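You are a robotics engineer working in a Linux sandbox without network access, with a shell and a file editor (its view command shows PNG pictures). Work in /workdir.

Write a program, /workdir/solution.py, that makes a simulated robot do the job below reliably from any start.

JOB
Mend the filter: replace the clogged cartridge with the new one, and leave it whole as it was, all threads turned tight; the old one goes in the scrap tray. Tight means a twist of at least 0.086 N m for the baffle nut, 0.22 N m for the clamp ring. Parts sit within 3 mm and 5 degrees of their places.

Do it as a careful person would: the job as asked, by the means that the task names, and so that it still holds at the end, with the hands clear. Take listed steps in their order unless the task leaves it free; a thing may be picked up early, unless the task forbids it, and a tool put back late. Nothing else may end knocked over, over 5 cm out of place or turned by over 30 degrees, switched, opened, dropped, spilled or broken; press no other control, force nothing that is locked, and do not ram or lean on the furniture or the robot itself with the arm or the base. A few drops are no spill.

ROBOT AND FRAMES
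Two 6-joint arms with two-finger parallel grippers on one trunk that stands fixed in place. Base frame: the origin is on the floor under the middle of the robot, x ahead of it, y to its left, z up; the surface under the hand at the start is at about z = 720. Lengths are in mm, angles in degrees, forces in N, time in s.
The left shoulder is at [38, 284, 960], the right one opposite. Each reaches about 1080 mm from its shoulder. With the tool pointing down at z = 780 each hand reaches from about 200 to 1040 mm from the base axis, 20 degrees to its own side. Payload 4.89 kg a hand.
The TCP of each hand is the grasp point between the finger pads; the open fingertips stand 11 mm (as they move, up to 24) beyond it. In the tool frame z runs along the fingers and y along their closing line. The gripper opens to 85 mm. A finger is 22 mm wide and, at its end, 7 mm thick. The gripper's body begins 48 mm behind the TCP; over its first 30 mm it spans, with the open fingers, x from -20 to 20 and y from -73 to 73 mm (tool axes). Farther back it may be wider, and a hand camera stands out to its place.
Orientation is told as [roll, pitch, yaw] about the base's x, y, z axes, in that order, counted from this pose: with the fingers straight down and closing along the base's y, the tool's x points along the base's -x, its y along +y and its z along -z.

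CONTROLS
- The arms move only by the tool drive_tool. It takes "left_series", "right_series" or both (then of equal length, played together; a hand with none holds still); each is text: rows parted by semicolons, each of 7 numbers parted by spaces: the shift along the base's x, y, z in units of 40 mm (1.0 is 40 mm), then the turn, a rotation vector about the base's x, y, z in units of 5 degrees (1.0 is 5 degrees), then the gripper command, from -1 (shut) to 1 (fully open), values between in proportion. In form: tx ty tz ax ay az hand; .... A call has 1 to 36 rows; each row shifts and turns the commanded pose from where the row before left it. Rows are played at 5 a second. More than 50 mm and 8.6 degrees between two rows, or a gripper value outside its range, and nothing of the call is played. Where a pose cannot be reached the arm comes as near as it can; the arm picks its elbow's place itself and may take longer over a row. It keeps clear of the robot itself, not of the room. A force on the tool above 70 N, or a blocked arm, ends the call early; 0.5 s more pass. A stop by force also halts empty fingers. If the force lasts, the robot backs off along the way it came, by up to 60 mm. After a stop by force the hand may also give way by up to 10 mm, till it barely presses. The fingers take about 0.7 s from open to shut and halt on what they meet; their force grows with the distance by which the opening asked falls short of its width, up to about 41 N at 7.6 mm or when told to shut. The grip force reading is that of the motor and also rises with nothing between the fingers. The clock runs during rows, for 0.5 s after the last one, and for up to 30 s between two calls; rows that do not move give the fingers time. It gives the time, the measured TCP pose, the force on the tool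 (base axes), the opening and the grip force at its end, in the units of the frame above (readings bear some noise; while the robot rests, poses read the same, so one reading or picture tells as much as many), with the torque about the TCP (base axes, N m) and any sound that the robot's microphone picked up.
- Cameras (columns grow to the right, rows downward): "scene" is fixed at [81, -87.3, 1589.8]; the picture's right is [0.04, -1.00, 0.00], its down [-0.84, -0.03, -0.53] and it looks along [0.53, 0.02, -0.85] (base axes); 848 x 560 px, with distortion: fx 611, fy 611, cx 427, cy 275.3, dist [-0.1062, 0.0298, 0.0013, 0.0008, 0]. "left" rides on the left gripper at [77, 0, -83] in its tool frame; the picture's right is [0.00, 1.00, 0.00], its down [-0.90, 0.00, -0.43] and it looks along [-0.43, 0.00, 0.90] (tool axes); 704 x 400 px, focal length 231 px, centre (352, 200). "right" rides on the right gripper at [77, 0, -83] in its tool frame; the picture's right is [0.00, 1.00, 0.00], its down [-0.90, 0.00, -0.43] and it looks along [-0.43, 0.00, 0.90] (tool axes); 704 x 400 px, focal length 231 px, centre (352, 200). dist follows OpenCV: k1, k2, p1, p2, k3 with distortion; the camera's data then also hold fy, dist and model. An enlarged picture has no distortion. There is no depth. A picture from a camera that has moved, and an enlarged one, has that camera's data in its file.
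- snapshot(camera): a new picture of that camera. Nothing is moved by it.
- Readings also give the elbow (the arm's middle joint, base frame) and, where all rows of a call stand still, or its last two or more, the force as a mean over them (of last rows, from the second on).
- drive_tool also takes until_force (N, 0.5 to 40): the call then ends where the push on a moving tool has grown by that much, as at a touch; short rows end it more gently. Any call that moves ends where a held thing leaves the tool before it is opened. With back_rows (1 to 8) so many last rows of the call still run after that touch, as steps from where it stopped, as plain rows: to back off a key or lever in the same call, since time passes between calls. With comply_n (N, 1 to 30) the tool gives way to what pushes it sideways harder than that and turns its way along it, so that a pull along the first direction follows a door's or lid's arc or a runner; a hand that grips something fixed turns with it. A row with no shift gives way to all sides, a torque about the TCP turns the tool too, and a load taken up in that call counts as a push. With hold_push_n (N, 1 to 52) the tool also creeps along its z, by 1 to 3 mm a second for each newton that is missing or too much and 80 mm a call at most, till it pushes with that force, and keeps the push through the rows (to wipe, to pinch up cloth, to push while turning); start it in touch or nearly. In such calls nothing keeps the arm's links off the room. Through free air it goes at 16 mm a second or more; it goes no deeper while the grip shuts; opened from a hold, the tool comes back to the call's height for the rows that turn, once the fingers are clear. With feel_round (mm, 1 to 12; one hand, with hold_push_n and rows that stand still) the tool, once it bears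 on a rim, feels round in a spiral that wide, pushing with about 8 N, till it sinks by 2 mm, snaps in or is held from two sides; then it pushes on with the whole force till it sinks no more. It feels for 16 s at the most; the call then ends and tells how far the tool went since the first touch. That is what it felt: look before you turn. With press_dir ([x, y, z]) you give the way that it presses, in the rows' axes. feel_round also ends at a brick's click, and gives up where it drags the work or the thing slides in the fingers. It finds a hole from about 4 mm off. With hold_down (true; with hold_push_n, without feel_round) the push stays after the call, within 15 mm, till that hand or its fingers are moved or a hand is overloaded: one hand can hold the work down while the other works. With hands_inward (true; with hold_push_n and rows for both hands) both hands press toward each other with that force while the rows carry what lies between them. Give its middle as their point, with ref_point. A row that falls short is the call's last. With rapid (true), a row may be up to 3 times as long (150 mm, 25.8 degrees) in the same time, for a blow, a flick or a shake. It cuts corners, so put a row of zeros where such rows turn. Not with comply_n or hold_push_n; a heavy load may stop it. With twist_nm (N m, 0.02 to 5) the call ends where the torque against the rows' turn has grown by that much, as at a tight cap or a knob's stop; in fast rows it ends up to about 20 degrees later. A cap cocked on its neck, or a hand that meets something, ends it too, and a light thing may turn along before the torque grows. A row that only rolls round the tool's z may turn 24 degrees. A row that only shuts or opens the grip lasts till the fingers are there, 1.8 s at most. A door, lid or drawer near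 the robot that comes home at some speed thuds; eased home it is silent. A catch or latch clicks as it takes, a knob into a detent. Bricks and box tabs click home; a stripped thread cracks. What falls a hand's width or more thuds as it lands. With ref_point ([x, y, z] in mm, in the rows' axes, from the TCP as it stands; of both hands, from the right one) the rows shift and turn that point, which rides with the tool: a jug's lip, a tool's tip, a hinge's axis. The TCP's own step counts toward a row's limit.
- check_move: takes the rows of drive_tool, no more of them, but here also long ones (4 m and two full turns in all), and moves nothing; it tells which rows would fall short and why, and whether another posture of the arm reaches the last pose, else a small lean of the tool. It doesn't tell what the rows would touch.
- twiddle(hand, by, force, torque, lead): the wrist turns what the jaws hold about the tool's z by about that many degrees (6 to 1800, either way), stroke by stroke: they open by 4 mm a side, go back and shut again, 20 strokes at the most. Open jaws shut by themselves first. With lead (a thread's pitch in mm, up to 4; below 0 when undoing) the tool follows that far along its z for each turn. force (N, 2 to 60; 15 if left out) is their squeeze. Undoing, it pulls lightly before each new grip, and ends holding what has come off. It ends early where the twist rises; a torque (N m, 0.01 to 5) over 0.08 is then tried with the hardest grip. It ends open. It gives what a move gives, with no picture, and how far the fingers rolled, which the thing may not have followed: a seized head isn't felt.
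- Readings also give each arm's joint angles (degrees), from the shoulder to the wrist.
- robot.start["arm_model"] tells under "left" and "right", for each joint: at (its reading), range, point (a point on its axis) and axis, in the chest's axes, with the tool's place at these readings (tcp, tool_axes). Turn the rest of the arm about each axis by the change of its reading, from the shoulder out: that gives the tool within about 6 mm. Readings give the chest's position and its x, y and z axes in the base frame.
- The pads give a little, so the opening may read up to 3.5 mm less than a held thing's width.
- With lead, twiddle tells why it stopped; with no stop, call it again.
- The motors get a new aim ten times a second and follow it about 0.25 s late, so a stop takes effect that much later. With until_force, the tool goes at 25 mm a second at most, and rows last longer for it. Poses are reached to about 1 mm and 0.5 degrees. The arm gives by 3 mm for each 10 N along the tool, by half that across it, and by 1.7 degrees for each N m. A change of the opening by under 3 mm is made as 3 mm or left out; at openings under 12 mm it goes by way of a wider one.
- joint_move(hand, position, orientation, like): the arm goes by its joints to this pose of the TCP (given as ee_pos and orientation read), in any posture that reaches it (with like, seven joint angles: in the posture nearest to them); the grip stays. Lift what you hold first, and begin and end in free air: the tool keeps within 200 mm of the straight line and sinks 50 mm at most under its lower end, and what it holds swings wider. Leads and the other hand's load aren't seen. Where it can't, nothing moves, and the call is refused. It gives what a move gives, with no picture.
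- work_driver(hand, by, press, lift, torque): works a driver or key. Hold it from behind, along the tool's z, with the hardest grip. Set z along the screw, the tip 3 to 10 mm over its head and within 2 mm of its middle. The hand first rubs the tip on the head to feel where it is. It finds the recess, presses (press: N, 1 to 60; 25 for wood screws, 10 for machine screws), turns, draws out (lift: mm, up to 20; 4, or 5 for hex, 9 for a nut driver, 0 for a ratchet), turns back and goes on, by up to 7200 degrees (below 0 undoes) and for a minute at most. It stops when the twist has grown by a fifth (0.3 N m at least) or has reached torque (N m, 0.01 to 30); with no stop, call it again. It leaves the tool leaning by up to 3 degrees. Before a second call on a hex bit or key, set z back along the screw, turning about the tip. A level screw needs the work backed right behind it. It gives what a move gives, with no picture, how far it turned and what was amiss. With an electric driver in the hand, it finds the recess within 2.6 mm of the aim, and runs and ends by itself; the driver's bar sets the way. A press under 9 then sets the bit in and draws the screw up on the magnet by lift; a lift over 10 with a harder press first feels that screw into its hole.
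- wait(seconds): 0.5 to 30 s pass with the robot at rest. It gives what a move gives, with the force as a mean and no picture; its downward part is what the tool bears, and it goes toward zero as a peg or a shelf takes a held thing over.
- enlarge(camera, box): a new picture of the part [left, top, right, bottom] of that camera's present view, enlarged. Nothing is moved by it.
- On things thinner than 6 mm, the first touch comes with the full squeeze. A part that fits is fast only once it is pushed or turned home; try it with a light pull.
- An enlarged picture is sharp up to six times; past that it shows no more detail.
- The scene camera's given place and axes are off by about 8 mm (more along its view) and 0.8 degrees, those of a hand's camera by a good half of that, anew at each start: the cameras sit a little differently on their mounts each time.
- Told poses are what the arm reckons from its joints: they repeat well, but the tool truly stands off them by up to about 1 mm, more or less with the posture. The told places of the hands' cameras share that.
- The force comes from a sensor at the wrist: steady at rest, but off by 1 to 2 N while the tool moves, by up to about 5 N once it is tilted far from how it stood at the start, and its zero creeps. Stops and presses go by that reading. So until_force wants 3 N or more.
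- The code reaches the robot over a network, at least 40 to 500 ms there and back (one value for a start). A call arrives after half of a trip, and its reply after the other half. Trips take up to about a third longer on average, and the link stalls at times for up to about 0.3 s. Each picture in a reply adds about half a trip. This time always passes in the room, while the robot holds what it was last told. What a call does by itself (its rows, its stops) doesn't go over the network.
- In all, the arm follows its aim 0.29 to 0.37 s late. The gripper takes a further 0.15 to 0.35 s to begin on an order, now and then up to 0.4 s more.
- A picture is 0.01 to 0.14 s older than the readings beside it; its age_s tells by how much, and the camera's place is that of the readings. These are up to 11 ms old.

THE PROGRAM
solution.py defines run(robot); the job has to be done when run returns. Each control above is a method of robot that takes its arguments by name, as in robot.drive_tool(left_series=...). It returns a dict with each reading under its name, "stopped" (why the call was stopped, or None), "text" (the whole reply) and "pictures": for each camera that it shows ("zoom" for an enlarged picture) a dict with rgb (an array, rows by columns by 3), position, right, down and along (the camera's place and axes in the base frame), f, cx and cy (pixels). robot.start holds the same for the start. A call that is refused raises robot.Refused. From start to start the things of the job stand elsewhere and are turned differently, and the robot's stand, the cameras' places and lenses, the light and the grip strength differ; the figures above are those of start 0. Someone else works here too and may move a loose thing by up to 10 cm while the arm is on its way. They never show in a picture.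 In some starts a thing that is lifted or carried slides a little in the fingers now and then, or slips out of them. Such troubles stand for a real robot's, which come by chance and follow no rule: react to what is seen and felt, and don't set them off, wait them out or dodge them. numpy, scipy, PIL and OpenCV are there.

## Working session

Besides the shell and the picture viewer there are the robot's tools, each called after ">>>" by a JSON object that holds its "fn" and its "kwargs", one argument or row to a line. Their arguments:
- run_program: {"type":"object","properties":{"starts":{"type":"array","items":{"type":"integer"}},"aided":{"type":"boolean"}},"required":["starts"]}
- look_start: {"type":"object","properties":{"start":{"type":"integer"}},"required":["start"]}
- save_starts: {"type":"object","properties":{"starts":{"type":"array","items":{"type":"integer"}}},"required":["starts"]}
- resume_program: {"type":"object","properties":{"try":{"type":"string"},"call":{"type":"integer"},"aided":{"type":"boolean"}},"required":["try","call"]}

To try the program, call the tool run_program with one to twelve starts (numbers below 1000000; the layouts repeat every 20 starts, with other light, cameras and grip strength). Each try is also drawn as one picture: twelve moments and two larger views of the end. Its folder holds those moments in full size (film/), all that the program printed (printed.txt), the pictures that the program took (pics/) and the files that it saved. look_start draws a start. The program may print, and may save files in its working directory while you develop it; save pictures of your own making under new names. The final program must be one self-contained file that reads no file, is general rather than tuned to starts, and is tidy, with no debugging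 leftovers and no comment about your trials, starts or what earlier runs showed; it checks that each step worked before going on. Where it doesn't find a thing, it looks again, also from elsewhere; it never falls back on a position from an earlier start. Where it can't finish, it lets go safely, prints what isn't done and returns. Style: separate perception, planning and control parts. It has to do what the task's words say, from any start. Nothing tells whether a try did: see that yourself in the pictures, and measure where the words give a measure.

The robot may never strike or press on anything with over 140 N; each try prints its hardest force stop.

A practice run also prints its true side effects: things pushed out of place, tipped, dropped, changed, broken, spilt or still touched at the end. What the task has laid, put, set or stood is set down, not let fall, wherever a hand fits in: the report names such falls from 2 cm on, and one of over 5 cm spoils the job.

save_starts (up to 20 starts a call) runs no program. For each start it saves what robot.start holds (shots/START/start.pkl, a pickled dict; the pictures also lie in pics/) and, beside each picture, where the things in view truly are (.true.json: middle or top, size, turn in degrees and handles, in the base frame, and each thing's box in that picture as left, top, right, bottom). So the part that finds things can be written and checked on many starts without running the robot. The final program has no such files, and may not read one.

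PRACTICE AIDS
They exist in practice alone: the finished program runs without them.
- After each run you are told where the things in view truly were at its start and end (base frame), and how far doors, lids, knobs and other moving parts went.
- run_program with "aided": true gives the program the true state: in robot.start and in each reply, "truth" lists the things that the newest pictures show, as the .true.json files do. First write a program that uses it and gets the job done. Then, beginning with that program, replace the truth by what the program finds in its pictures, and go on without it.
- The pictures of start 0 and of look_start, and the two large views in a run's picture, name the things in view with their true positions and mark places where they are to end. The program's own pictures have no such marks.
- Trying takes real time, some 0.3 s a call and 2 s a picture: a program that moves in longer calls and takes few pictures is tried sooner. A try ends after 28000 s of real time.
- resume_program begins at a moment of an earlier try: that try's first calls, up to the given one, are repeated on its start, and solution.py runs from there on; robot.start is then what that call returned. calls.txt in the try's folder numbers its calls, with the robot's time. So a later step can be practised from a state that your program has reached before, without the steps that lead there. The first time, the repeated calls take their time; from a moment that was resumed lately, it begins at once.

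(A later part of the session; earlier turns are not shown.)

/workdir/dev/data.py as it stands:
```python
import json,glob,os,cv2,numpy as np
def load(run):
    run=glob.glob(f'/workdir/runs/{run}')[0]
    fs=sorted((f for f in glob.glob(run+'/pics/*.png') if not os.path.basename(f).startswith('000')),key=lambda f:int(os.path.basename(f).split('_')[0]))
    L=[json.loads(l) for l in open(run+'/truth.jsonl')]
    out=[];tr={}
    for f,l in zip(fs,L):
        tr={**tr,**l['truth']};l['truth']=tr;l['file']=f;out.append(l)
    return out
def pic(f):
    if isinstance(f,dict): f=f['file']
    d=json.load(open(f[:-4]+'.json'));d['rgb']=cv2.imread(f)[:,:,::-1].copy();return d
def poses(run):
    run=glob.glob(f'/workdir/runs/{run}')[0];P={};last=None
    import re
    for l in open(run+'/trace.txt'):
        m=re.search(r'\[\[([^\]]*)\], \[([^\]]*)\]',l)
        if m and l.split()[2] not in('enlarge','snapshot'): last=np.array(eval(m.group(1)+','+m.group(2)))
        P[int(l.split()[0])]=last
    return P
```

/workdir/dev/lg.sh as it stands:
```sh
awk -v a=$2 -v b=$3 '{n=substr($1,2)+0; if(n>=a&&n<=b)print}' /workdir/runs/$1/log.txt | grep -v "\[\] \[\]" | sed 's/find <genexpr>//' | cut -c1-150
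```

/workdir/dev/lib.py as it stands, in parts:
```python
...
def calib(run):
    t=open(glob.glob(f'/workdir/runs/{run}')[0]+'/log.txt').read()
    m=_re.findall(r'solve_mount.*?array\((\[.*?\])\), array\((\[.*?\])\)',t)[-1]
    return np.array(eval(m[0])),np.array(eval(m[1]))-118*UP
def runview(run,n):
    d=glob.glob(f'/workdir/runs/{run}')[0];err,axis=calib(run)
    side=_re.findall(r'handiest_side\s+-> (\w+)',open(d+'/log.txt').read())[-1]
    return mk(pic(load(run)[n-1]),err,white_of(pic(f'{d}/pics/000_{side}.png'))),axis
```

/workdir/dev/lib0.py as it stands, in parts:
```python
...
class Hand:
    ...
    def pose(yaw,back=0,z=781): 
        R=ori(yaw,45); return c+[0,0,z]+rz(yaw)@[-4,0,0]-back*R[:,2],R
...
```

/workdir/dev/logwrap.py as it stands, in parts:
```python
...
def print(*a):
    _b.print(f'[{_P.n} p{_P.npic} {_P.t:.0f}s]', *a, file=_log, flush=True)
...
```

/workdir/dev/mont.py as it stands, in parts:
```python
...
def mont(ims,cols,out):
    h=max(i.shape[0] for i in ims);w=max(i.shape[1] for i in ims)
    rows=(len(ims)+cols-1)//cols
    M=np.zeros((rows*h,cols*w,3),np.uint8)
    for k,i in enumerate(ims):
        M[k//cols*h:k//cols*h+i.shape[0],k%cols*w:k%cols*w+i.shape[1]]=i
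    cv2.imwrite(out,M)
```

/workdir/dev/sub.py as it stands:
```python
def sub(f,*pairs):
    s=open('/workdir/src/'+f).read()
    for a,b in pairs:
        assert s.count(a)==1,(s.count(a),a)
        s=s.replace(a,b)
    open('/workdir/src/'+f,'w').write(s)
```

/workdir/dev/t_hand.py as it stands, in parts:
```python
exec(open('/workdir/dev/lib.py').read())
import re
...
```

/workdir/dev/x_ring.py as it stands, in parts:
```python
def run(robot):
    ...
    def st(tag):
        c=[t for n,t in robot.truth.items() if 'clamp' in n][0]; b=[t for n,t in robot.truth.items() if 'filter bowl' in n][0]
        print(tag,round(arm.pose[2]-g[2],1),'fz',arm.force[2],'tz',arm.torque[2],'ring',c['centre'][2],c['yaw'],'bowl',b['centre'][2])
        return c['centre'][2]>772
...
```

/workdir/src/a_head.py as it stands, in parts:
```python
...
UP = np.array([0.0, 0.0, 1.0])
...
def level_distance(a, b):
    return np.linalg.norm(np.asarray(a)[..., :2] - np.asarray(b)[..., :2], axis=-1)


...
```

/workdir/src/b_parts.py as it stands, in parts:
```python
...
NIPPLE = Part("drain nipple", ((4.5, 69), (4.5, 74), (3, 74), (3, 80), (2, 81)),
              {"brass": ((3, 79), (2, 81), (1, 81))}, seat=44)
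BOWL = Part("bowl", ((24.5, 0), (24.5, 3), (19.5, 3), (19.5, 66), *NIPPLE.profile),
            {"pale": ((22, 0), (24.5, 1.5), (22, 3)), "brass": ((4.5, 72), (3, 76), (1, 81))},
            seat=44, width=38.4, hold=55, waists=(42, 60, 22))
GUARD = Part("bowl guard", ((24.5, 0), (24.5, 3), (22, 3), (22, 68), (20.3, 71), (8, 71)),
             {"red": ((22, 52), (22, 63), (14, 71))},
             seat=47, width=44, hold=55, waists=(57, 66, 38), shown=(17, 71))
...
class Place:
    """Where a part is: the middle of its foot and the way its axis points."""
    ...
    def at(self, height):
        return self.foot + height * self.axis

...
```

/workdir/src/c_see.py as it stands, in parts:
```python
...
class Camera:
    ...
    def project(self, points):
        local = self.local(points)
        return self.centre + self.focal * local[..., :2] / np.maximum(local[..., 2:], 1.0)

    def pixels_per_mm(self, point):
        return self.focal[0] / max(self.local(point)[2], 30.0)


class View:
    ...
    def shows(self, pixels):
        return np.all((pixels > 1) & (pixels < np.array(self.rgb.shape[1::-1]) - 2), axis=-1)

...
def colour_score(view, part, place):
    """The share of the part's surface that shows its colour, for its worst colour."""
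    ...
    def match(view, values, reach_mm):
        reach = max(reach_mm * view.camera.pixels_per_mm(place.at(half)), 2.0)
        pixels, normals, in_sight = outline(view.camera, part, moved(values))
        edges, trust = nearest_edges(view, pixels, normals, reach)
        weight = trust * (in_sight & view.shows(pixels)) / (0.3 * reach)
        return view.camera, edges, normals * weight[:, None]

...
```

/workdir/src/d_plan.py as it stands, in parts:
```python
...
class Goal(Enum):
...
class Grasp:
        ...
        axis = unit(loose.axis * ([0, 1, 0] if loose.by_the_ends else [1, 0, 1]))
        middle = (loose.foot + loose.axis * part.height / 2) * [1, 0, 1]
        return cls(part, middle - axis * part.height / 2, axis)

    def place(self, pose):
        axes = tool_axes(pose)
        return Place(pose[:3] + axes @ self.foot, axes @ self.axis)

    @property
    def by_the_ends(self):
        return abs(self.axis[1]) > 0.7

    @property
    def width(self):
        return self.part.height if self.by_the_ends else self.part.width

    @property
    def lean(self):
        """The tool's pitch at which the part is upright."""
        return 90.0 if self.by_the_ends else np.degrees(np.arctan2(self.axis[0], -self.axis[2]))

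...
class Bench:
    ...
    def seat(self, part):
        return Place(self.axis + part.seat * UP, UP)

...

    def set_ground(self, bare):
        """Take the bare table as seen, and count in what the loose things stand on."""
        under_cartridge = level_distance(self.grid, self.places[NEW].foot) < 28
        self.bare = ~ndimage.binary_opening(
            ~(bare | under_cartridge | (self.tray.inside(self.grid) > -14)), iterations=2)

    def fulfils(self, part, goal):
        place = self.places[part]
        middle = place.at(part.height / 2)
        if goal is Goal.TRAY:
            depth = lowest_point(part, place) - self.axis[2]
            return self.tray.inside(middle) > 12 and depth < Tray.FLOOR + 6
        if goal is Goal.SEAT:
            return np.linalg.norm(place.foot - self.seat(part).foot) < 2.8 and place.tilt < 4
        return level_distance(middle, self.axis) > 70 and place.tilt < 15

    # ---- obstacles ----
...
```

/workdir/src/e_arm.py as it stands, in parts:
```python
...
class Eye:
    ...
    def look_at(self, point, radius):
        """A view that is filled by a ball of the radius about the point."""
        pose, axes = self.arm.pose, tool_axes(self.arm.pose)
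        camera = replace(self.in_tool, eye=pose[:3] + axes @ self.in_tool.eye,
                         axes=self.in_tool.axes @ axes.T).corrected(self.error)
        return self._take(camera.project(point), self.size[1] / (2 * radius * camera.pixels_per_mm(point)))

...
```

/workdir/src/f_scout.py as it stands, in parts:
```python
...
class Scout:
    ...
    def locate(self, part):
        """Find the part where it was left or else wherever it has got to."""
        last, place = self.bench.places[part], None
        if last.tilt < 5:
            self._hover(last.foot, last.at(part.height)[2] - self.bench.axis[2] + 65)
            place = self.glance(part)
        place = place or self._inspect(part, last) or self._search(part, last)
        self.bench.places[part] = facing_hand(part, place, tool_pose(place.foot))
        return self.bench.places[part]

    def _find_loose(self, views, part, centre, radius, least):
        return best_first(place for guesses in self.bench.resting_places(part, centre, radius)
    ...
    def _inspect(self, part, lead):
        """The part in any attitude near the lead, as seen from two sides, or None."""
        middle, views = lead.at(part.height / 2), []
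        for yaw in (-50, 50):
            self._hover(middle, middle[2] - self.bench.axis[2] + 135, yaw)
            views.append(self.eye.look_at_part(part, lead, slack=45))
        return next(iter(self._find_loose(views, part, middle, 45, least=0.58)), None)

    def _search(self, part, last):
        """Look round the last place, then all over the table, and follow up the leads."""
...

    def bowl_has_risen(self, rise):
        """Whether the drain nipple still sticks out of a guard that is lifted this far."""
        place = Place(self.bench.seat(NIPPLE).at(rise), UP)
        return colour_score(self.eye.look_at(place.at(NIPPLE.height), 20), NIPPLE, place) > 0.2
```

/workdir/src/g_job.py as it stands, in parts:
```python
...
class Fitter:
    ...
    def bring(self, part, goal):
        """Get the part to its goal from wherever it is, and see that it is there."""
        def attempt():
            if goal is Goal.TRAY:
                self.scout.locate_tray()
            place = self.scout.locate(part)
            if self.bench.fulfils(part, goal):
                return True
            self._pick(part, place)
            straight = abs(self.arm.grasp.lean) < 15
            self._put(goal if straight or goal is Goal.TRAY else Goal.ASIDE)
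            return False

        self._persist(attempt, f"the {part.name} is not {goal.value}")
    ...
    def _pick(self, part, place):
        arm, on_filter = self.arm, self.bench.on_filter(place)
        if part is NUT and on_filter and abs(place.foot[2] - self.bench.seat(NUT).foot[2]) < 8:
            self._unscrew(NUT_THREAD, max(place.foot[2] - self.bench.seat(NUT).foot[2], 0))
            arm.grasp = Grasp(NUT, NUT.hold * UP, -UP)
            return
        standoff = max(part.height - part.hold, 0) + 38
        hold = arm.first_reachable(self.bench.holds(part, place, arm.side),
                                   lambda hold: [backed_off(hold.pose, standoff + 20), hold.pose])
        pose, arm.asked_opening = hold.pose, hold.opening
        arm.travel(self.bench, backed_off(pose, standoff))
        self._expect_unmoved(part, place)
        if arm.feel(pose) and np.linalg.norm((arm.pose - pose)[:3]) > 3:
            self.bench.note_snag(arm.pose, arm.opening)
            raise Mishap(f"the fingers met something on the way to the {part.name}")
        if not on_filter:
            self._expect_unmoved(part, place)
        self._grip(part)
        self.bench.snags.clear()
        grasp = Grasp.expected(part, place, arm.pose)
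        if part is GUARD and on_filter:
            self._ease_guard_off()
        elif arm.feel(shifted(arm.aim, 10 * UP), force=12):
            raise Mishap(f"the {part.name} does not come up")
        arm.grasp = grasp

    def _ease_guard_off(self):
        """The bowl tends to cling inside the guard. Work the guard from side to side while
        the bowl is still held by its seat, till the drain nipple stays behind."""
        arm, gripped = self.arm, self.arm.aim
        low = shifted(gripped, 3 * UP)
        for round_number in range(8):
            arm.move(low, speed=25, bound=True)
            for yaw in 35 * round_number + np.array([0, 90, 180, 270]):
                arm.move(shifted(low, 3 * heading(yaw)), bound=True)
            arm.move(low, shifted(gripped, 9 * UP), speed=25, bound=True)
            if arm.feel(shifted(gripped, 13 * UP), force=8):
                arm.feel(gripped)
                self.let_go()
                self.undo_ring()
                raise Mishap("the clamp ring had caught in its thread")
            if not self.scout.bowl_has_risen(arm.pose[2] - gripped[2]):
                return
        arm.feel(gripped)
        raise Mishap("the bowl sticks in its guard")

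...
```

View /workdir/dev/m.png

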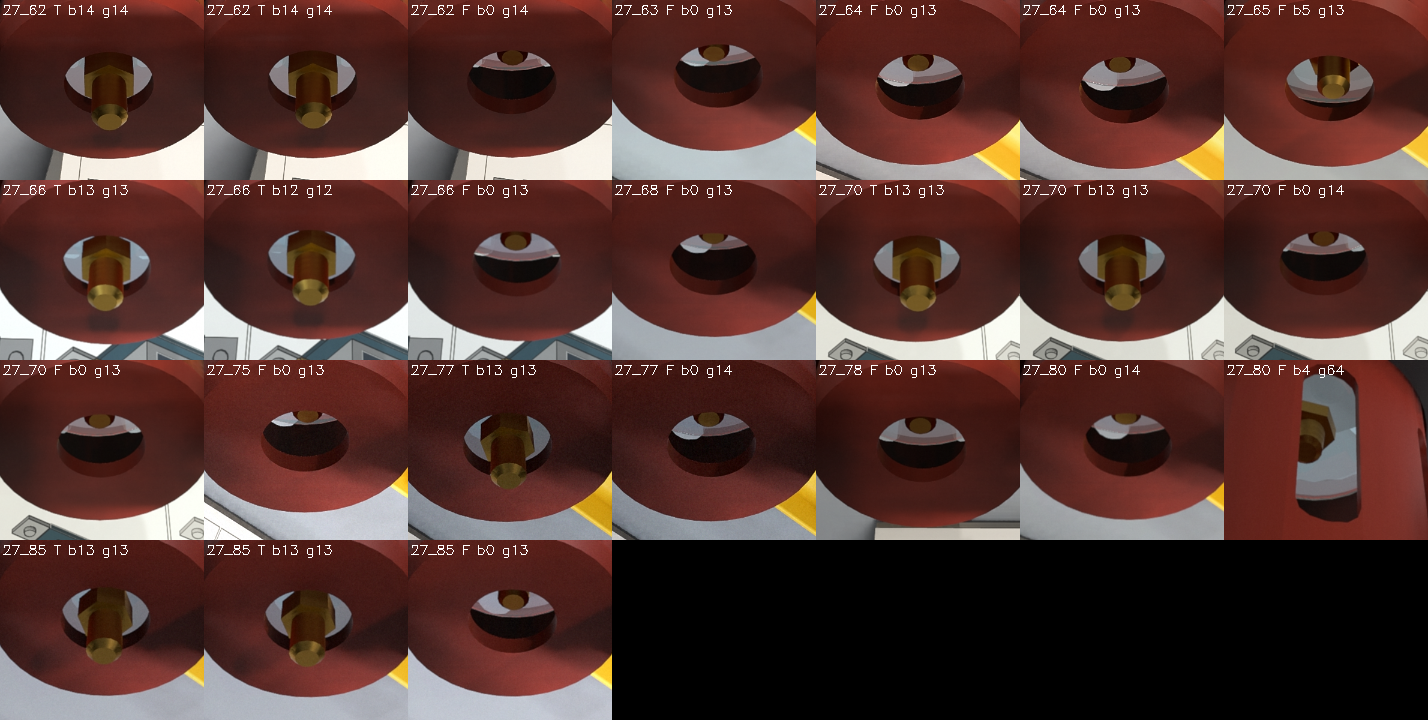

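```bash
cd /workdir && cat > dev/t_nipple.py <<'E'
exec(open('/workdir/dev/lib.py').read())
import re
TIP=replace(NIPPLE,colours={"brass":((0.5,81),(1.2,81))})
for d in sorted(glob.glob('/workdir/runs/02[23467]_start*')):
    run=d.split('/')[-1];R=load(run)
    for a in open(d+'/log.txt'):
        m=re.match(r'\[(\d+) p(\d+) .*(find rise_of drain|bowl_has_risen)',a)
        if not m: continue
        n=int(m.group(2));v,ax=runview(run,n);t=R[n-1]['truth']
        rise=t['bowl guard']['centre'][2]-802;b=t['filter bowl']['centre'][2]-804
        print(f"b{b:3.0f} g{rise:3.0f}",run,' '.join(f"{float(colour_score(v,TIP,Place(ax+(44+r)*UP,UP))):.1f}" for r in range(-1,15)))
E
python3 dev/t_nipple.py | sort | awk '{k=$0; sub(/0[0-9][0-9]_start[0-9]*/,"",k); c[k]++} END{for(k in c) print k, "x" c[k]}' | sort | sed 's/0\.0/ . /g'
```

```text
b  0 g 12  0.7 0.9 0.7 0.1 0.1 0.1 0.1 0.3  .   .   .   .   .   .   .   .  x1
b  0 g 12  0.7 1.0 1.0 0.6 0.1  .   .   .   .   .   .   .   .   .   .   .  x1
b  0 g 12  0.8 1.0 0.8 0.3  .   .  0.1  .   .   .   .   .   .   .   .   .  x1
b  0 g 12  0.8 1.0 0.8 0.4  .   .   .   .   .   .   .   .   .   .   .   .  x1
b  0 g 12  0.8 1.0 0.9 0.4  .   .   .   .   .   .   .   .   .   .   .   .  x1
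b  0 g 12  0.8 1.0 0.9 0.5 0.1  .   .   .   .   .   .   .   .   .   .   .  x1
b  0 g 12  0.9 1.0 0.8 0.4 0.1  .  0.1  .  0.1 0.1  .   .   .   .   .   .  x1
b  0 g 12  0.9 1.0 0.9 0.4 0.1  .   .   .   .   .   .   .   .   .   .   .  x1
b  0 g 12  0.9 1.0 0.9 0.5 0.1  .   .   .   .   .   .   .   .   .   .   .  x1
b  0 g 12  0.9 1.0 0.9 0.6 0.1  .   .   .   .   .   .   .   .   .   .   .  x2
b  0 g 12  1.0 1.0 0.7 0.1  .   .   .   .   .   .   .   .   .   .   .   .  x2
b  0 g 12  1.0 1.0 0.8 0.2  .   .   .   .   .   .   .   .   .   .   .   .  x1
b  0 g 12  1.0 1.0 0.8 0.3  .   .   .   .   .   .   .   .   .   .   .   .  x1
b  0 g 12  1.0 1.0 0.8 0.3  .   .   .  0.2 0.1 0.1  .   .   .   .   .   .  x1
b  0 g 12  1.0 1.0 0.8 0.4  .   .   .   .   .   .   .   .   .   .   .   .  x1
b  0 g 12  1.0 1.0 0.9 0.4 0.1  .   .   .   .   .   .   .   .   .   .   .  x2
b  0 g 12  1.0 1.0 1.0 0.4 0.1  .   .   .   .   .   .   .   .   .   .   .  x1
b  0 g 13  0.1 0.4 0.6 0.3  .   .   .   .   .   .   .   .   .   .   .   .  x1
b  0 g 13  0.2 0.8 0.9 0.3  .   .   .   .   .   .   .   .   .   .   .   .  x1
b  0 g 13  0.4 0.8 1.0 0.5 0.1  .   .   .   .   .   .   .   .   .   .   .  x1
b  0 g 13  0.6 0.9 0.8 0.4 0.1  .   .   .   .   .   .   .   .   .   .   .  x1
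b  0 g 13  0.6 1.0 0.8 0.3  .   .   .   .   .   .   .   .   .   .   .   .  x2
b  0 g 13  0.6 1.0 0.9 0.4 0.1  .   .   .   .   .   .   .   .   .   .   .  x1
b  0 g 13  0.7 1.0 0.9 0.5 0.1  .   .   .   .   .   .   .   .   .   .   .  x1
b  0 g 13  0.7 1.0 1.0 0.4 0.1  .   .   .   .   .   .   .   .   .   .   .  x1
b  0 g 13  0.7 1.0 1.0 0.5 0.1  .   .   .   .   .   .   .   .   .   .   .  x1
b  0 g 13  0.7 1.0 1.0 0.5 0.1  .  0.1  .   .   .   .   .   .   .   .   .  x1
b  0 g 13  0.7 1.0 1.0 0.6 0.1  .   .   .   .   .   .   .   .   .   .   .  x1
b  0 g 13  0.8 0.7 0.6 0.1  .   .   .   .   .   .   .   .   .   .   .   .  x1
b  0 g 13  0.8 1.0 0.9 0.4 0.1  .   .   .   .   .   .   .   .   .   .   .  x2
b  0 g 13  0.8 1.0 0.9 0.6 0.1  .   .   .   .   .   .   .   .   .   .   .  x2
b  0 g 13  0.8 1.0 1.0 0.8 0.3  .   .   .   .   .   .   .   .   .   .   .  x1
b  0 g 13  0.9 1.0 0.9 0.5 0.1  .   .   .   .   .   .   .   .   .   .   .  x2
b  0 g 13  1.0 1.0 0.7 0.3  .   .   .   .   .   .   .   .   .   .   .   .  x1
b  0 g 13  1.0 1.0 0.8 0.4  .   .   .   .   .   .   .   .   .   .   .   .  x2
b  0 g 14   .   .   .   .   .   .   .   .   .   .   .   .   .   .   .   .  x1
b  0 g 14  0.1 0.1  .   .   .   .   .   .   .   .   .   .   .   .   .   .  x1
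b  0 g 14  0.3 0.8 0.8 0.3  .   .   .   .   .   .   .   .   .   .   .   .  x1
b  0 g 14  0.4 0.8 0.9 0.4 0.1  .   .   .   .   .   .   .   .   .   .   .  x1
b  0 g 14  0.6 1.0 0.8 0.3  .   .   .   .   .   .   .   .   .   .   .   .  x1
b  0 g 14  0.6 1.0 1.0 0.7 0.2  .   .   .   .   .   .   .   .   .   .   .  x1
b  0 g 14  0.7 1.0 0.8 0.4 0.1  .   .   .   .   .   .   .   .   .   .   .  x1
b  0 g 14  0.8 1.0 0.9 0.4 0.1  .   .   .   .   .   .   .   .   .   .   .  x1
b  4 g 64  0.3 0.1 0.1  .   .   .   .   .   .   .   .   .   .   .   .   .  x1
b  5 g 13  0.5 0.7 0.8 0.8 0.9 0.9 0.9 0.9 0.9 0.6 0.1  .   .   .   .   .  x1
b 11 g 11  1.0 1.0 1.0 0.9 0.4  .   .   .   .  0.4 0.8 1.0 1.0 1.0 0.8 0.1 x1
b 12 g 12   .  0.1 0.4 0.9 0.7 0.1  .   .   .   .  0.4 0.9 1.0 1.0 1.0 0.6 x1
b 12 g 12  0.1 0.7 1.0 0.7 0.2  .   .   .  0.1 0.5 1.0 1.0 1.0 1.0 0.7 0.1 x1
b 13 g 13   .   .  0.1 0.4 0.9 0.9 0.4  .   .   .  0.1 0.4 1.0 1.0 1.0 1.0 x1
b 13 g 13   .   .  0.1 0.5 0.9 0.9 0.4  .   .   .  0.1 0.6 1.0 1.0 1.0 1.0 x1
b 13 g 13   .   .  0.1 0.6 1.0 0.7 0.2  .   .   .  0.1 0.6 1.0 1.0 1.0 1.0 x1
b 13 g 13   .   .  0.3 0.8 1.0 0.7 0.1  .   .   .  0.2 0.8 1.0 1.0 1.0 0.9 x1
b 13 g 13   .   .  0.4 0.8 1.0 0.6 0.1  .   .   .  0.3 0.9 1.0 1.0 1.0 0.7 x1
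b 13 g 13   .  0.1 0.5 0.9 0.6 0.1  .   .   .  0.1 0.5 0.9 1.0 1.0 0.8 0.1 x1
b 13 g 13   .  0.1 0.5 0.9 0.9 0.6 0.1  .   .  0.1 0.4 0.9 1.0 1.0 1.0 0.8 x1
b 13 g 13   .  0.1 0.5 1.0 0.9 0.5  .   .   .   .  0.2 0.8 1.0 1.0 1.0 0.6 x1
b 13 g 13   .  0.3 0.7 0.9 0.3  .   .   .   .  0.1 0.8 1.0 1.0 1.0 0.9 0.3 x1
b 13 g 13  0.1 0.3 0.8 1.0 0.7 0.1  .   .   .  0.2 0.8 1.0 1.0 1.0 0.9 0.3 x1
b 13 g 13  0.1 0.4 0.9 1.0 1.0 0.6 0.1  .   .   .  0.4 0.9 1.0 1.0 1.0 0.6 x1
b 13 g 13  0.1 0.5 0.9 1.0 0.7 0.1  .   .   .  0.1 0.7 1.0 1.0 1.0 1.0 0.4 x1
b 13 g 13  0.8 1.0 1.0 0.8 0.4  .   .   .  0.1 0.4 1.0 1.0 1.0 1.0 0.6 0.1 x1
b 13 g 13  0.9 1.0 1.0 1.0 0.8 0.3  .   .   .  0.1 0.5 1.0 1.0 1.0 1.0 0.4 x1
b 13 g 13  1.0 1.0 1.0 1.0 0.7 0.2  .   .   .  0.1 0.5 1.0 1.0 1.0 1.0 0.4 x1
b 13 g 14   .   .  0.1 0.5 1.0 1.0 0.8 0.3  .   .   .  0.1 0.6 1.0 1.0 1.0 x1
b 14 g 14   .   .  0.1 0.7 0.9 0.5 0.1  .   .   .  0.1 0.8 1.0 1.0 0.9 0.6 x1
b 14 g 14   .   .  0.4 0.9 0.8 0.3  .   .   .   .  0.4 0.9 1.0 1.0 0.9 0.5 x1
b 14 g 14  0.7 0.9 0.9 1.0 1.0 0.7 0.1  .   .   .  0.1 0.7 1.0 1.0 1.0 1.0 x1
```

```bash
cd /workdir && cat dev/sub.py && python3 - <<'E'
exec(open('dev/sub.py').read())
sub('b_parts.py',('{"brass": ((3, 79), (2, 81), (1, 81))}','{"brass": ((0.5, 81), (1.2, 81))}'))
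sub('d_plan.py',('''    def set_ground(self, bare):''','''    @property
    def bowl_is_covered(self):
        return level_distance(self.places[GUARD].foot, self.places[BOWL].foot) < 15

    def set_ground(self, bare):'''),
('''        return level_distance(middle, self.axis) > 70 and place.tilt < 15
''','''        return level_distance(middle, self.axis) > 70 and place.tilt < 15 and not self.bowl_is_covered
'''))
sub('f_scout.py',('''    def bowl_has_risen(self, rise):
        """Whether the drain nipple still sticks out of a guard that is lifted this far."""
        place = Place(self.bench.seat(NIPPLE).at(rise), UP)
        return colour_score(self.eye.look_at(place.at(NIPPLE.height), 20), NIPPLE, place) > 0.2
''','''    def _nipple_shows(self, foot, rises):
        """Whether the bowl's drain nipple is seen, were the bowl at any rise over the foot."""
        feet = foot + np.outer(rises, UP)
        view = self.eye.look_at(feet[-1] + NIPPLE.height * UP, 20)
        return colour_score(view, NIPPLE, Place(feet, UP)).max() > 0.6

    def bowl_has_risen(self):
        return self._nipple_shows(self.bench.places[BOWL].foot, range(5, 15))

    def _bowl_in_guard(self):
        """The bowl's place if it has come along inside the guard, or None."""
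        foot = self.locate(GUARD).foot
        return Place(foot, UP) if self._nipple_shows(foot, range(-4, 2)) else None
'''),
('''        place = place or self._inspect(part, last) or self._search(part, last)
''','''        place = place or self._inspect(part, last)
        if part is BOWL:
            place = place or self._bowl_in_guard()
        place = place or self._search(part, last)
'''))
sub('g_job.py',('''                return True
            self._pick(part, place)
''','''                return True
            if part is BOWL and self.bench.bowl_is_covered:
                self.bring(GUARD, Goal.ASIDE)
                return False
            self._pick(part, place)
'''),('if part is GUARD and on_filter:','if part is GUARD and self.bench.bowl_is_covered:'),
('self.scout.bowl_has_risen(arm.pose[2] - gripped[2])','self.scout.bowl_has_risen()'))
E
for s in 77 80 78 66 64; do echo == $s; grep -nE "SLIP|Trying|Stopped|_search|_inspect|> _p" runs/027_start$s/log.txt | cut -c1-120 | tail -14; done
```

```text
def sub(f,*pairs):
    s=open('/workdir/src/'+f).read()
    for a,b in pairs:
        assert s.count(a)==1,(s.count(a),a)
        s=s.replace(a,b)
    open('/workdir/src/'+f,'w').write(s)
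== 77
30:[114 p15 199s] > _pick  bowl guard 
34:[135 p18 225s] SLIP again bowl guard ASIDE 7
35:[135 p18 225s] > _put  ASIDE
36:[138 p18 232s] Trying again: dev slip
39:[144 p19 240s] > _inspect  bowl guard 
44:[150 p21 247s] > _search  bowl guard 
49:[153 p22 251s] > _inspect  bowl guard 
54:[162 p25 269s] > _pick  bowl 
56:[168 p26 281s] SLIP again bowl ASIDE 3
57:[168 p26 281s] > _put  ASIDE
58:[171 p26 286s] Trying again: dev slip
61:[177 p27 294s] > _inspect  bowl 
66:[183 p29 302s] > _search  bowl 
99:[207 p37 479s] Stopped: the bowl was not found. Not done: take off the bowl; take off the baffle nut; put the clogged
== 80
33:[128 p17 228s] SLIP again bowl guard ASIDE 4
34:[128 p17 228s] > _put  ASIDE
35:[131 p17 234s] Trying again: dev slip
38:[137 p18 242s] > _inspect  bowl guard 
43:[143 p20 250s] > _pick  bowl guard 
45:[155 p21 271s] > _put  ASIDE
51:[171 p24 292s] > _pick  bowl 
53:[177 p25 305s] SLIP again bowl ASIDE 3
54:[177 p25 305s] > _put  ASIDE
55:[180 p25 311s] Trying again: dev slip
58:[186 p26 319s] > _inspect  bowl 
63:[192 p28 327s] > _search  bowl 
84:[207 p33 444s] > _inspect  bowl 
101:[222 p38 524s] Stopped: the bowl was not found. Not done: take off the bowl; take off the baffle nut; put the clogge
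== 78
35:[127 p17 198s] Trying again: dev slip
38:[133 p18 204s] > _inspect  bowl guard 
43:[139 p20 211s] > _search  bowl guard 
52:[145 p22 219s] > _inspect  bowl guard 
55:[151 p24 231s] > _pick  bowl guard 
56:[162 p24 244s] > _put  ASIDE
60:[172 p25 262s] > _inspect  bowl guard 
65:[181 p28 273s] > _pick  bowl 
67:[187 p29 285s] SLIP again bowl ASIDE 4
68:[187 p29 285s] > _put  ASIDE
69:[190 p29 290s] Trying again: dev slip
72:[196 p30 297s] > _inspect  bowl 
77:[202 p32 304s] > _search  bowl 
110:[226 p40 488s] Stopped: the bowl was not found. Not done: take off the bowl; take off the baffle nut; put the clogge
== 66
53:[174 p26 270s] > _search  bowl 
58:[177 p27 274s] > _inspect  bowl 
61:[183 p29 306s] > _pick  bowl 
62:[188 p29 320s] Trying again: the bowl does not come up
64:[192 p29 326s] > _inspect  bowl 
67:[198 p31 336s] > _pick  bowl 
68:[201 p31 348s] Trying again: the fingers met something on the way to the bowl
70:[204 p31 353s] > _inspect  bowl 
73:[210 p33 363s] > _pick  bowl 
74:[215 p33 378s] > _put  ASIDE
77:[228 p34 397s] > _inspect  bowl 
80:[234 p36 406s] > _search  bowl 
97:[246 p40 484s] > _inspect  bowl 
116:[264 p46 585s] Stopped: the bowl was not found. Not done: take off the bowl; take off the baffle nut; put the clogge
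== 64
89:[252 p36 505s] > _inspect  baffle nut 
93:[258 p38 526s] > _inspect  baffle nut 
102:[267 p41 542s] > _inspect  baffle nut 
108:[273 p43 564s] > _inspect  baffle nut 
117:[282 p46 582s] > _inspect  baffle nut 
121:[288 p48 605s] > _inspect  baffle nut 
130:[297 p51 620s] > _inspect  baffle nut 
136:[303 p53 643s] > _inspect  baffle nut 
145:[312 p56 661s] > _inspect  baffle nut 
154:[321 p59 681s] > _inspect  baffle nut 
160:[327 p61 702s] > _inspect  baffle nut 
169:[336 p64 720s] > _inspect  baffle nut 
173:[342 p66 740s] > _inspect  baffle nut 
179:[348 p68 751s] Stopped: the baffle nut was not found. Not done: take off the baffle nut; put the clogged cartridge i
```

```bash
cd /workdir && grep -nE "SLIP|Trying|Stopped|_search|_inspect|> _p" runs/027_start64/log.txt | cut -c1-120 | head -24 | tail -14; python3 - <<'E'
exec(open('dev/lib.py').read())
ims=[]
for run,ns in (('77',(28,29)),('80',(27,28)),('78',(33,34)),('66',(28,35)),('66',(37,38)),('64',(36,37))):
    L=load('027_start'+run)
    for n in ns:
        im=cv2.resize(cv2.imread(L[n-1]['file']),(528,300)); cv2.putText(im,f"{run} p{n}",(4,18),0,.6,(0,255,0),2); ims.append(im)
        print(run,n,{k.split()[0]:(v['centre'],v['tilt']) for k,v in L[n-1]['truth'].items() if k.split()[0] in('filter','baffle','bowl')})
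mont(ims,3,'/workdir/dev/m.png')
E
```

```text
58:[219 p27 438s] > _put  ASIDE
59:[222 p27 444s] Trying again: dev slip
62:[228 p28 452s] > _inspect  baffle nut 
68:[234 p30 460s] > _search  baffle nut 
74:[237 p31 467s] > _inspect  baffle nut 
80:[243 p33 487s] > _inspect  baffle nut 
89:[252 p36 505s] > _inspect  baffle nut 
93:[258 p38 526s] > _inspect  baffle nut 
102:[267 p41 542s] > _inspect  baffle nut 
108:[273 p43 564s] > _inspect  baffle nut 
117:[282 p46 582s] > _inspect  baffle nut 
121:[288 p48 605s] > _inspect  baffle nut 
130:[297 p51 620s] > _inspect  baffle nut 
136:[303 p53 643s] > _inspect  baffle nut 
77 28 {'filter': ([675.0, -104.0, 837.0], 43), 'bowl': ([618.0, -2.0, 755.0], 0), 'baffle': ([654.0, -89.0, 812.0], 0)}
77 29 {'filter': ([675.0, -104.0, 837.0], 43), 'bowl': ([618.0, -2.0, 755.0], 0), 'baffle': ([654.0, -89.0, 812.0], 0)}
80 27 {'filter': ([567.0, -66.0, 837.0], 44), 'bowl': ([673.0, -168.0, 755.0], 0), 'baffle': ([583.0, -89.0, 812.0], 0)}
80 28 {'filter': ([567.0, -66.0, 837.0], 44), 'bowl': ([673.0, -168.0, 755.0], 0), 'baffle': ([583.0, -89.0, 812.0], 0)}
78 33 {'filter': ([785.0, 17.0, 750.0], 120), 'bowl': ([500.0, 8.0, 755.0], 0), 'baffle': ([625.0, 0.0, 812.0], 0)}
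78 34 {'filter': ([785.0, 17.0, 750.0], 120), 'bowl': ([500.0, 8.0, 755.0], 0), 'baffle': ([625.0, 0.0, 812.0], 0)}
66 28 {'filter': ([573.0, 19.0, 741.0], 95), 'bowl': ([505.0, 0.0, 755.0], 0), 'baffle': ([625.0, 0.0, 812.0], 0)}
66 35 {'filter': ([506.0, 111.0, 741.0], 95), 'bowl': ([505.0, 0.0, 755.0], 0), 'baffle': ([625.0, 0.0, 812.0], 0)}
66 37 {'filter': ([506.0, 111.0, 741.0], 95), 'bowl': ([505.0, 0.0, 755.0], 0), 'baffle': ([625.0, 0.0, 812.0], 0)}
66 38 {'filter': ([506.0, 111.0, 741.0], 95), 'bowl': ([505.0, 0.0, 755.0], 0), 'baffle': ([625.0, 0.0, 812.0], 0)}
64 36 {'filter': ([434.0, -18.0, 760.0], 0), 'bowl': ([504.0, 73.0, 755.0], 0), 'baffle': ([522.0, 111.0, 732.0], 104)}
64 37 {'filter': ([434.0, -18.0, 760.0], 0), 'bowl': ([504.0, 73.0, 755.0], 0), 'baffle': ([522.0, 111.0, 732.0], 104)}
```

View /workdir/dev/m.png

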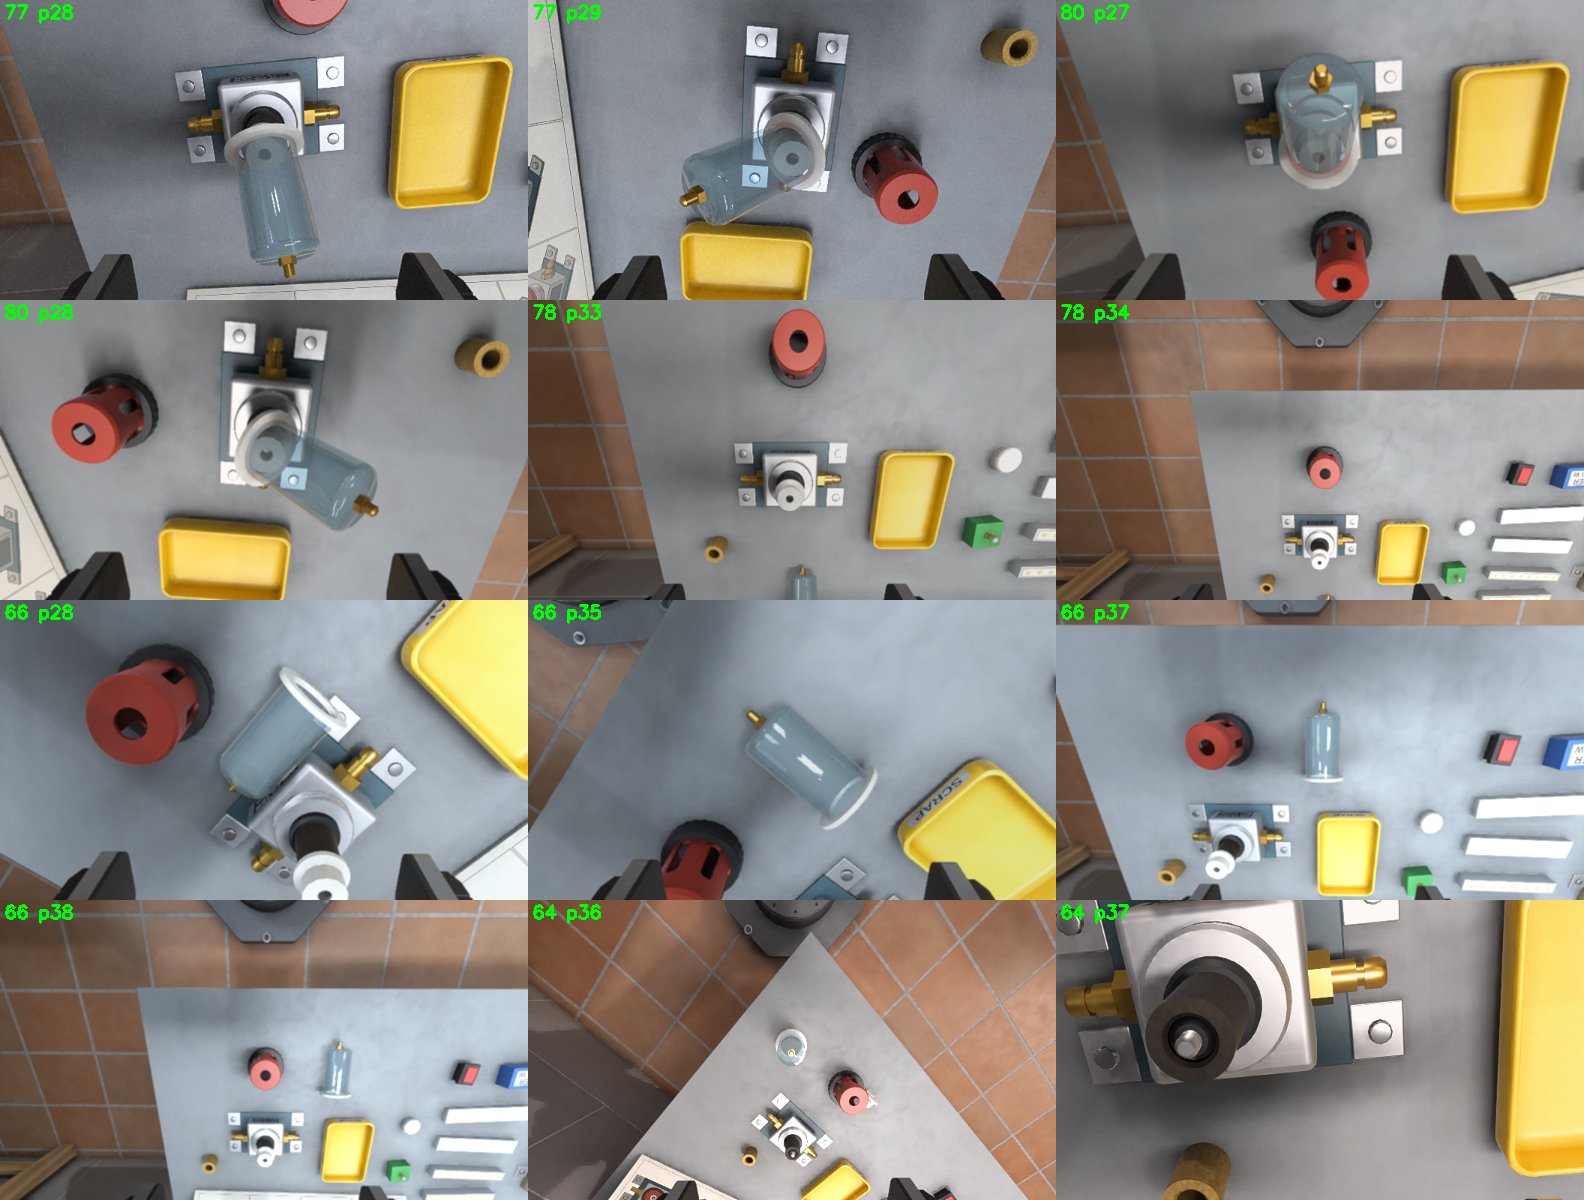

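```bash
cd /workdir && sh dev/lg.sh 027_start66 170 250 | head -40; echo; sh dev/lg.sh 027_start78 196 230; echo; sh dev/lg.sh 027_start64 228 300 | head -50; cat dev/t_fall.py
```

```text
[174 p26 270s] > _search  bowl 
[177 p27 274s]     bowl [([572.2, 20.1, 741.3], 95.1, 0.57, 0.7)] []
[177 p27 274s] > _inspect  bowl 
[183 p29 306s]     bowl [([572.8, 20.0, 740.5], 94.7, 0.64, 0.02)] []
[183 p29 306s] > _pick  bowl 
[188 p29 320s] Trying again: the bowl does not come up
[188 p29 320s] > let_go 
[192 p29 326s] > _inspect  bowl 
[198 p31 336s]     bowl [([569.0, 19.0, 741.6], 98.1, 0.59, 0.92)] []
[198 p31 336s] > _pick  bowl 
[201 p31 348s] Trying again: the fingers met something on the way to the bowl
[201 p31 348s] > let_go 
[204 p31 353s] > _inspect  bowl 
[210 p33 363s]     bowl [([569.1, 20.1, 740.8], 95.2, 0.63, 0.21)] []
[210 p33 363s] > _pick  bowl 
[215 p33 378s] > _put  ASIDE
[218 p34 383s]    find fits bowl [([503.6, 111.1, 774.6], 93.9, 0.73, 1.0)] [0.72, 0.72]
[218 p34 383s]    check_grasp  -> [-15.84   0.36   8.13] 147.97380835564962
[228 p34 397s] > _inspect  bowl 
[234 p36 406s] > _search  bowl 
[246 p40 484s]     bowl [([504.1, 110.5, 740.9], 95.1, 0.52, 0.7)] []
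[246 p40 484s] > _inspect  bowl 

[196 p30 297s] > _inspect  bowl 
[202 p32 304s] > _search  bowl 
[226 p40 488s] Stopped: the bowl was not found. Not done: take off the bowl; take off the baffle nut; put the clogged cartridge in the tray.
[226 p40 488s] > let_go 
[230 p40 515s] cpu 216

[228 p28 452s] > _inspect  baffle nut 
[234 p30 460s] > _search  baffle nut 
[237 p31 467s]     baffle nut [([524.6, -37.8, 727.6], 3.0, 0.56, 0.99)] [0.52]
[237 p31 467s]     baffle nut [([579.4, -63.0, 733.2], 105.6, 0.56, 0.99)] []
[237 p31 467s]     baffle nut [([578.9, -17.5, 810.5], 5.7, 0.64, 0.9)] [0.64, 0.51]
[237 p31 467s]     baffle nut [([583.5, -17.7, 805.9], 24.9, 0.72, 0.99)] [0.71, 0.66]
[237 p31 467s] > _inspect  baffle nut 
[243 p33 487s] > _inspect  baffle nut 
[252 p36 505s]     baffle nut [([629.6, -18.5, 723.9], 10.3, 0.68, 0.99)] [0.53, 0.52]
[252 p36 505s]     baffle nut [([628.4, -18.3, 728.4], 115.1, 0.62, 0.99)] []
[252 p36 505s] > _inspect  baffle nut 
[258 p38 526s] > _inspect  baffle nut 
[267 p41 542s]     baffle nut [([525.8, -38.6, 728.9], 4.6, 0.55, 0.99)] [0.51]
[267 p41 542s]     baffle nut [([582.3, -18.0, 829.9], 2.2, 0.88, 0.62)] [0.86, 0.81]
[267 p41 542s]     baffle nut [([576.9, -17.8, 863.5], 26.2, 0.79, 0.84)] [0.75, 0.73]
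[267 p41 542s] > _inspect  baffle nut 
[273 p43 564s] > _inspect  baffle nut 
[282 p46 582s]     baffle nut [([613.4, 19.8, 725.3], 10.5, 0.56, 0.99)] []
[282 p46 582s]     baffle nut [([613.2, 18.2, 729.3], 109.7, 0.55, 0.9)] [0.5]
[282 p46 582s]     baffle nut [([609.7, 16.3, 728.9], 160.7, 0.55, 0.87)] []
[282 p46 582s] > _inspect  baffle nut 
[288 p48 605s] > _inspect  baffle nut 
[297 p51 620s]     baffle nut [([613.9, -55.9, 725.2], 7.9, 0.59, 0.99)] []
[297 p51 620s]     baffle nut [([613.6, -55.7, 728.0], 112.4, 0.63, 0.9)] [0.61, 0.51]
[297 p51 620s]     baffle nut [([610.7, -51.9, 728.7], 161.9, 0.67, 0.87)] []
[297 p51 620s] > _inspect  baffle nut 
from lib import *
M=pickle.load(open('mounts.pkl','rb'))
N={'bowl guard':GUARD,'filter bowl':BOWL,'baffle nut':NUT,'clogged cartridge':OLD,'new cartridge':NEW}
ims=[]
for s in (20,24,26,29,31,33,36):
    L=load(f'017_start{s}');P=poses(f'017_start{s}');m,c=M[s];seen=set()
    for l in L:
        if not l['tag'].startswith('close') or l['tag'][6:] not in N: continue
        n=l['tag'][6:];part=N[n];w=View(pic(l));w.remount(m);t=l['truth'][n];t0=time.time()
        spots=disc_points(np.array([*t['centre'][:2],c[2]])+[3.3,5,0],40,2)
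        f=sorted(find(w,part,Place(spots,UP),np.array([3,3,.3,.5,.5,.5]))+find(w,part,fallen_guesses(part,spots),np.array([3,3,1.5,2,2,10])),key=lambda p:-p.score)
        if f: print(s,n,f[0].at(part.height/2)-t['centre'],round(f[0].tilt,1),t['tilt'],np.array([x.score for x in f]),colour_score(w,part,f[0]).round(2),round(time.time()-t0,1))
        else: print(s,n,'none',t)
        if n not in seen: ims.append(draw(w,[(part,x) for x in f[:1]])[50:350,202:502])
        seen.add(n)
mont(ims,6,'m.png')
```

```bash
cd /workdir && cat dev/t_scores.py; grep -c "_inspect" runs/0{19,20,21,22,23,24,25,26,27}_*/log.txt | grep -v ":0" | tr '\n' ' '; nproc; grep find_tray runs/027_start66/log.txt | head -3; head -c 900 runs/027_start66/truth.jsonl
```

```text
exec(open('/workdir/dev/lib.py').read())
import collections
P={p.name:p for p in (NIPPLE,BOWL,GUARD,RING,NUT,NEW,OLD)}
out=collections.defaultdict(list)
for d in sorted(glob.glob(f'/workdir/runs/{sys.argv[1]}_*')):
    run=os.path.basename(d)
    for l in open(d+'/log.txt'):
        m=_re.match(r'\[\d+ p(\d+) .*find (\w+) ([a-z ]+) \[\((\[.*?\]), ([\d.]+), ([\d.]+), ([\d.]+)',l)
        if not m or m[2] in('find_filter','leads','calibrate'): continue
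        v,axis=runview(run,int(m[1]));c=np.array(eval(m[4]));p=P[m[3]];pl=Place(c-p.height/2*UP,UP)
        s=edge_score(v,v.grain(max(.3*v.camera.pixels_per_mm(c),.7)),p,pl)
        out[m[2],m[3]].append((float(m[6]),s,float(m[7]),colour_score(v,p,pl)))
for k,a in sorted(out.items()):
    a=np.array(a);print(k,len(a),'min',a.min(0),'med',np.median(a,0), np.sort(a[:,3])[:4])
runs/023_start23/log.txt:6 runs/023_start34/log.txt:13 runs/024_start23/log.txt:5 runs/024_start40/log.txt:8 runs/024_start42/log.txt:7 runs/024_start43/log.txt:4 runs/024_start44/log.txt:3 runs/024_start46/log.txt:5 runs/024_start51/log.txt:17 runs/024_start53/log.txt:9 runs/024_start54/log.txt:8 runs/024_start56/log.txt:6 runs/024_start58/log.txt:5 runs/024_start59/log.txt:3 runs/026_start60/log.txt:2 runs/026_start61/log.txt:7 runs/026_start62/log.txt:24 runs/026_start63/log.txt:4 runs/026_start65/log.txt:10 runs/026_start67/log.txt:13 runs/026_start68/log.txt:13 runs/026_start70/log.txt:10 runs/026_start74/log.txt:3 runs/026_start77/log.txt:7 runs/026_start78/log.txt:10 runs/027_start62/log.txt:14 runs/027_start63/log.txt:7 runs/027_start64/log.txt:16 runs/027_start65/log.txt:1 runs/027_start66/log.txt:6 runs/027_start68/log.txt:7 runs/027_start70/log.txt:5 runs/027_start75/log.txt:8 runs/027_start77/log.txt:3 runs/027_start78/log.txt:4 runs/027_start80/log.txt:3 runs/027_start85/log.txt:10 2
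[4 p1 8s]    find_tray    -> Tray(middle=array([650.01, 145.25, 719.99]), yaw=0.0) 
[46 p11 48s]    find_tray    -> Tray(middle=array([651.48, 143.37, 719.34]), yaw=180.0) 
[49 p12 51s]    find_tray    -> Tray(middle=array([652.48, 143.37, 719.34]), yaw=180.0) 
{"pic": 1, "call": 4, "tag": "", "truth": {"new cartridge": {"name": "new cartridge", "centre": [682.0, -102.0, 736.0], "size": [24.0, 24.0, 32.0], "yaw": -112.0, "tilt": 0, "foot_top_z": [720.0, 752.0]}, "filter bowl": {"name": "filter bowl", "centre": [625.0, 0.0, 804.0], "size": [49.0, 49.0, 81.0], "yaw": -90.0, "tilt": 0, "foot_top_z": [764.0, 845.0]}, "bowl guard": {"name": "bowl guard", "centre": [625.0, 0.0, 802.0], "size": [49.0, 49.0, 71.0], "yaw": -90.0, "tilt": 0, "foot_top_z": [767.0, 838.0]}, "baffle nut": {"name": "baffle nut", "centre": [625.0, 0.0, 812.0], "size": [29.0, 29.0, 17.0], "yaw": -90.0, "tilt": 0, "foot_top_z": [803.0, 820.0]}, "clamp ring": {"name": "clamp ring", "centre": [625.0, 0.0, 766.0], "size": [59.0, 59.0, 16.0], "yaw": -90.0, "tilt": 0, "foot_top_z": [758.0, 774.0]}, "clogged cartridge": {"name": "clogged cartridge", "centre": [625.0, 0.0, 787.0], "si
```

```bash
cd /workdir && python3 - <<'E'
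exec(open('dev/lib.py').read())
ims=[]
def crop(run,n,c,r):
    v,ax=runview(run,n); p=v.camera.project(np.array(c,float))
    if not v.shows(p): return
    h=r*v.camera.pixels_per_mm(np.array(c,float))
    im=cv2.getRectSubPix(np.clip(v.rgb[:,:,::-1],0,255).astype(np.uint8),(int(2*h),int(2*h)),tuple(map(float,p)))
    im=cv2.resize(im,(260,260),interpolation=cv2.INTER_CUBIC); cv2.putText(im,f"{run[-2:]} p{n}",(4,18),0,.6,(0,255,0),2); ims.append(im)
for n in range(31,69): crop('027_start64',n,[522,111,732],60)
for n in range(33,41): crop('027_start78',n,[785,17,750],90)
mont(ims,6,'/workdir/dev/m.png')
E
```

```text
(no output)
```

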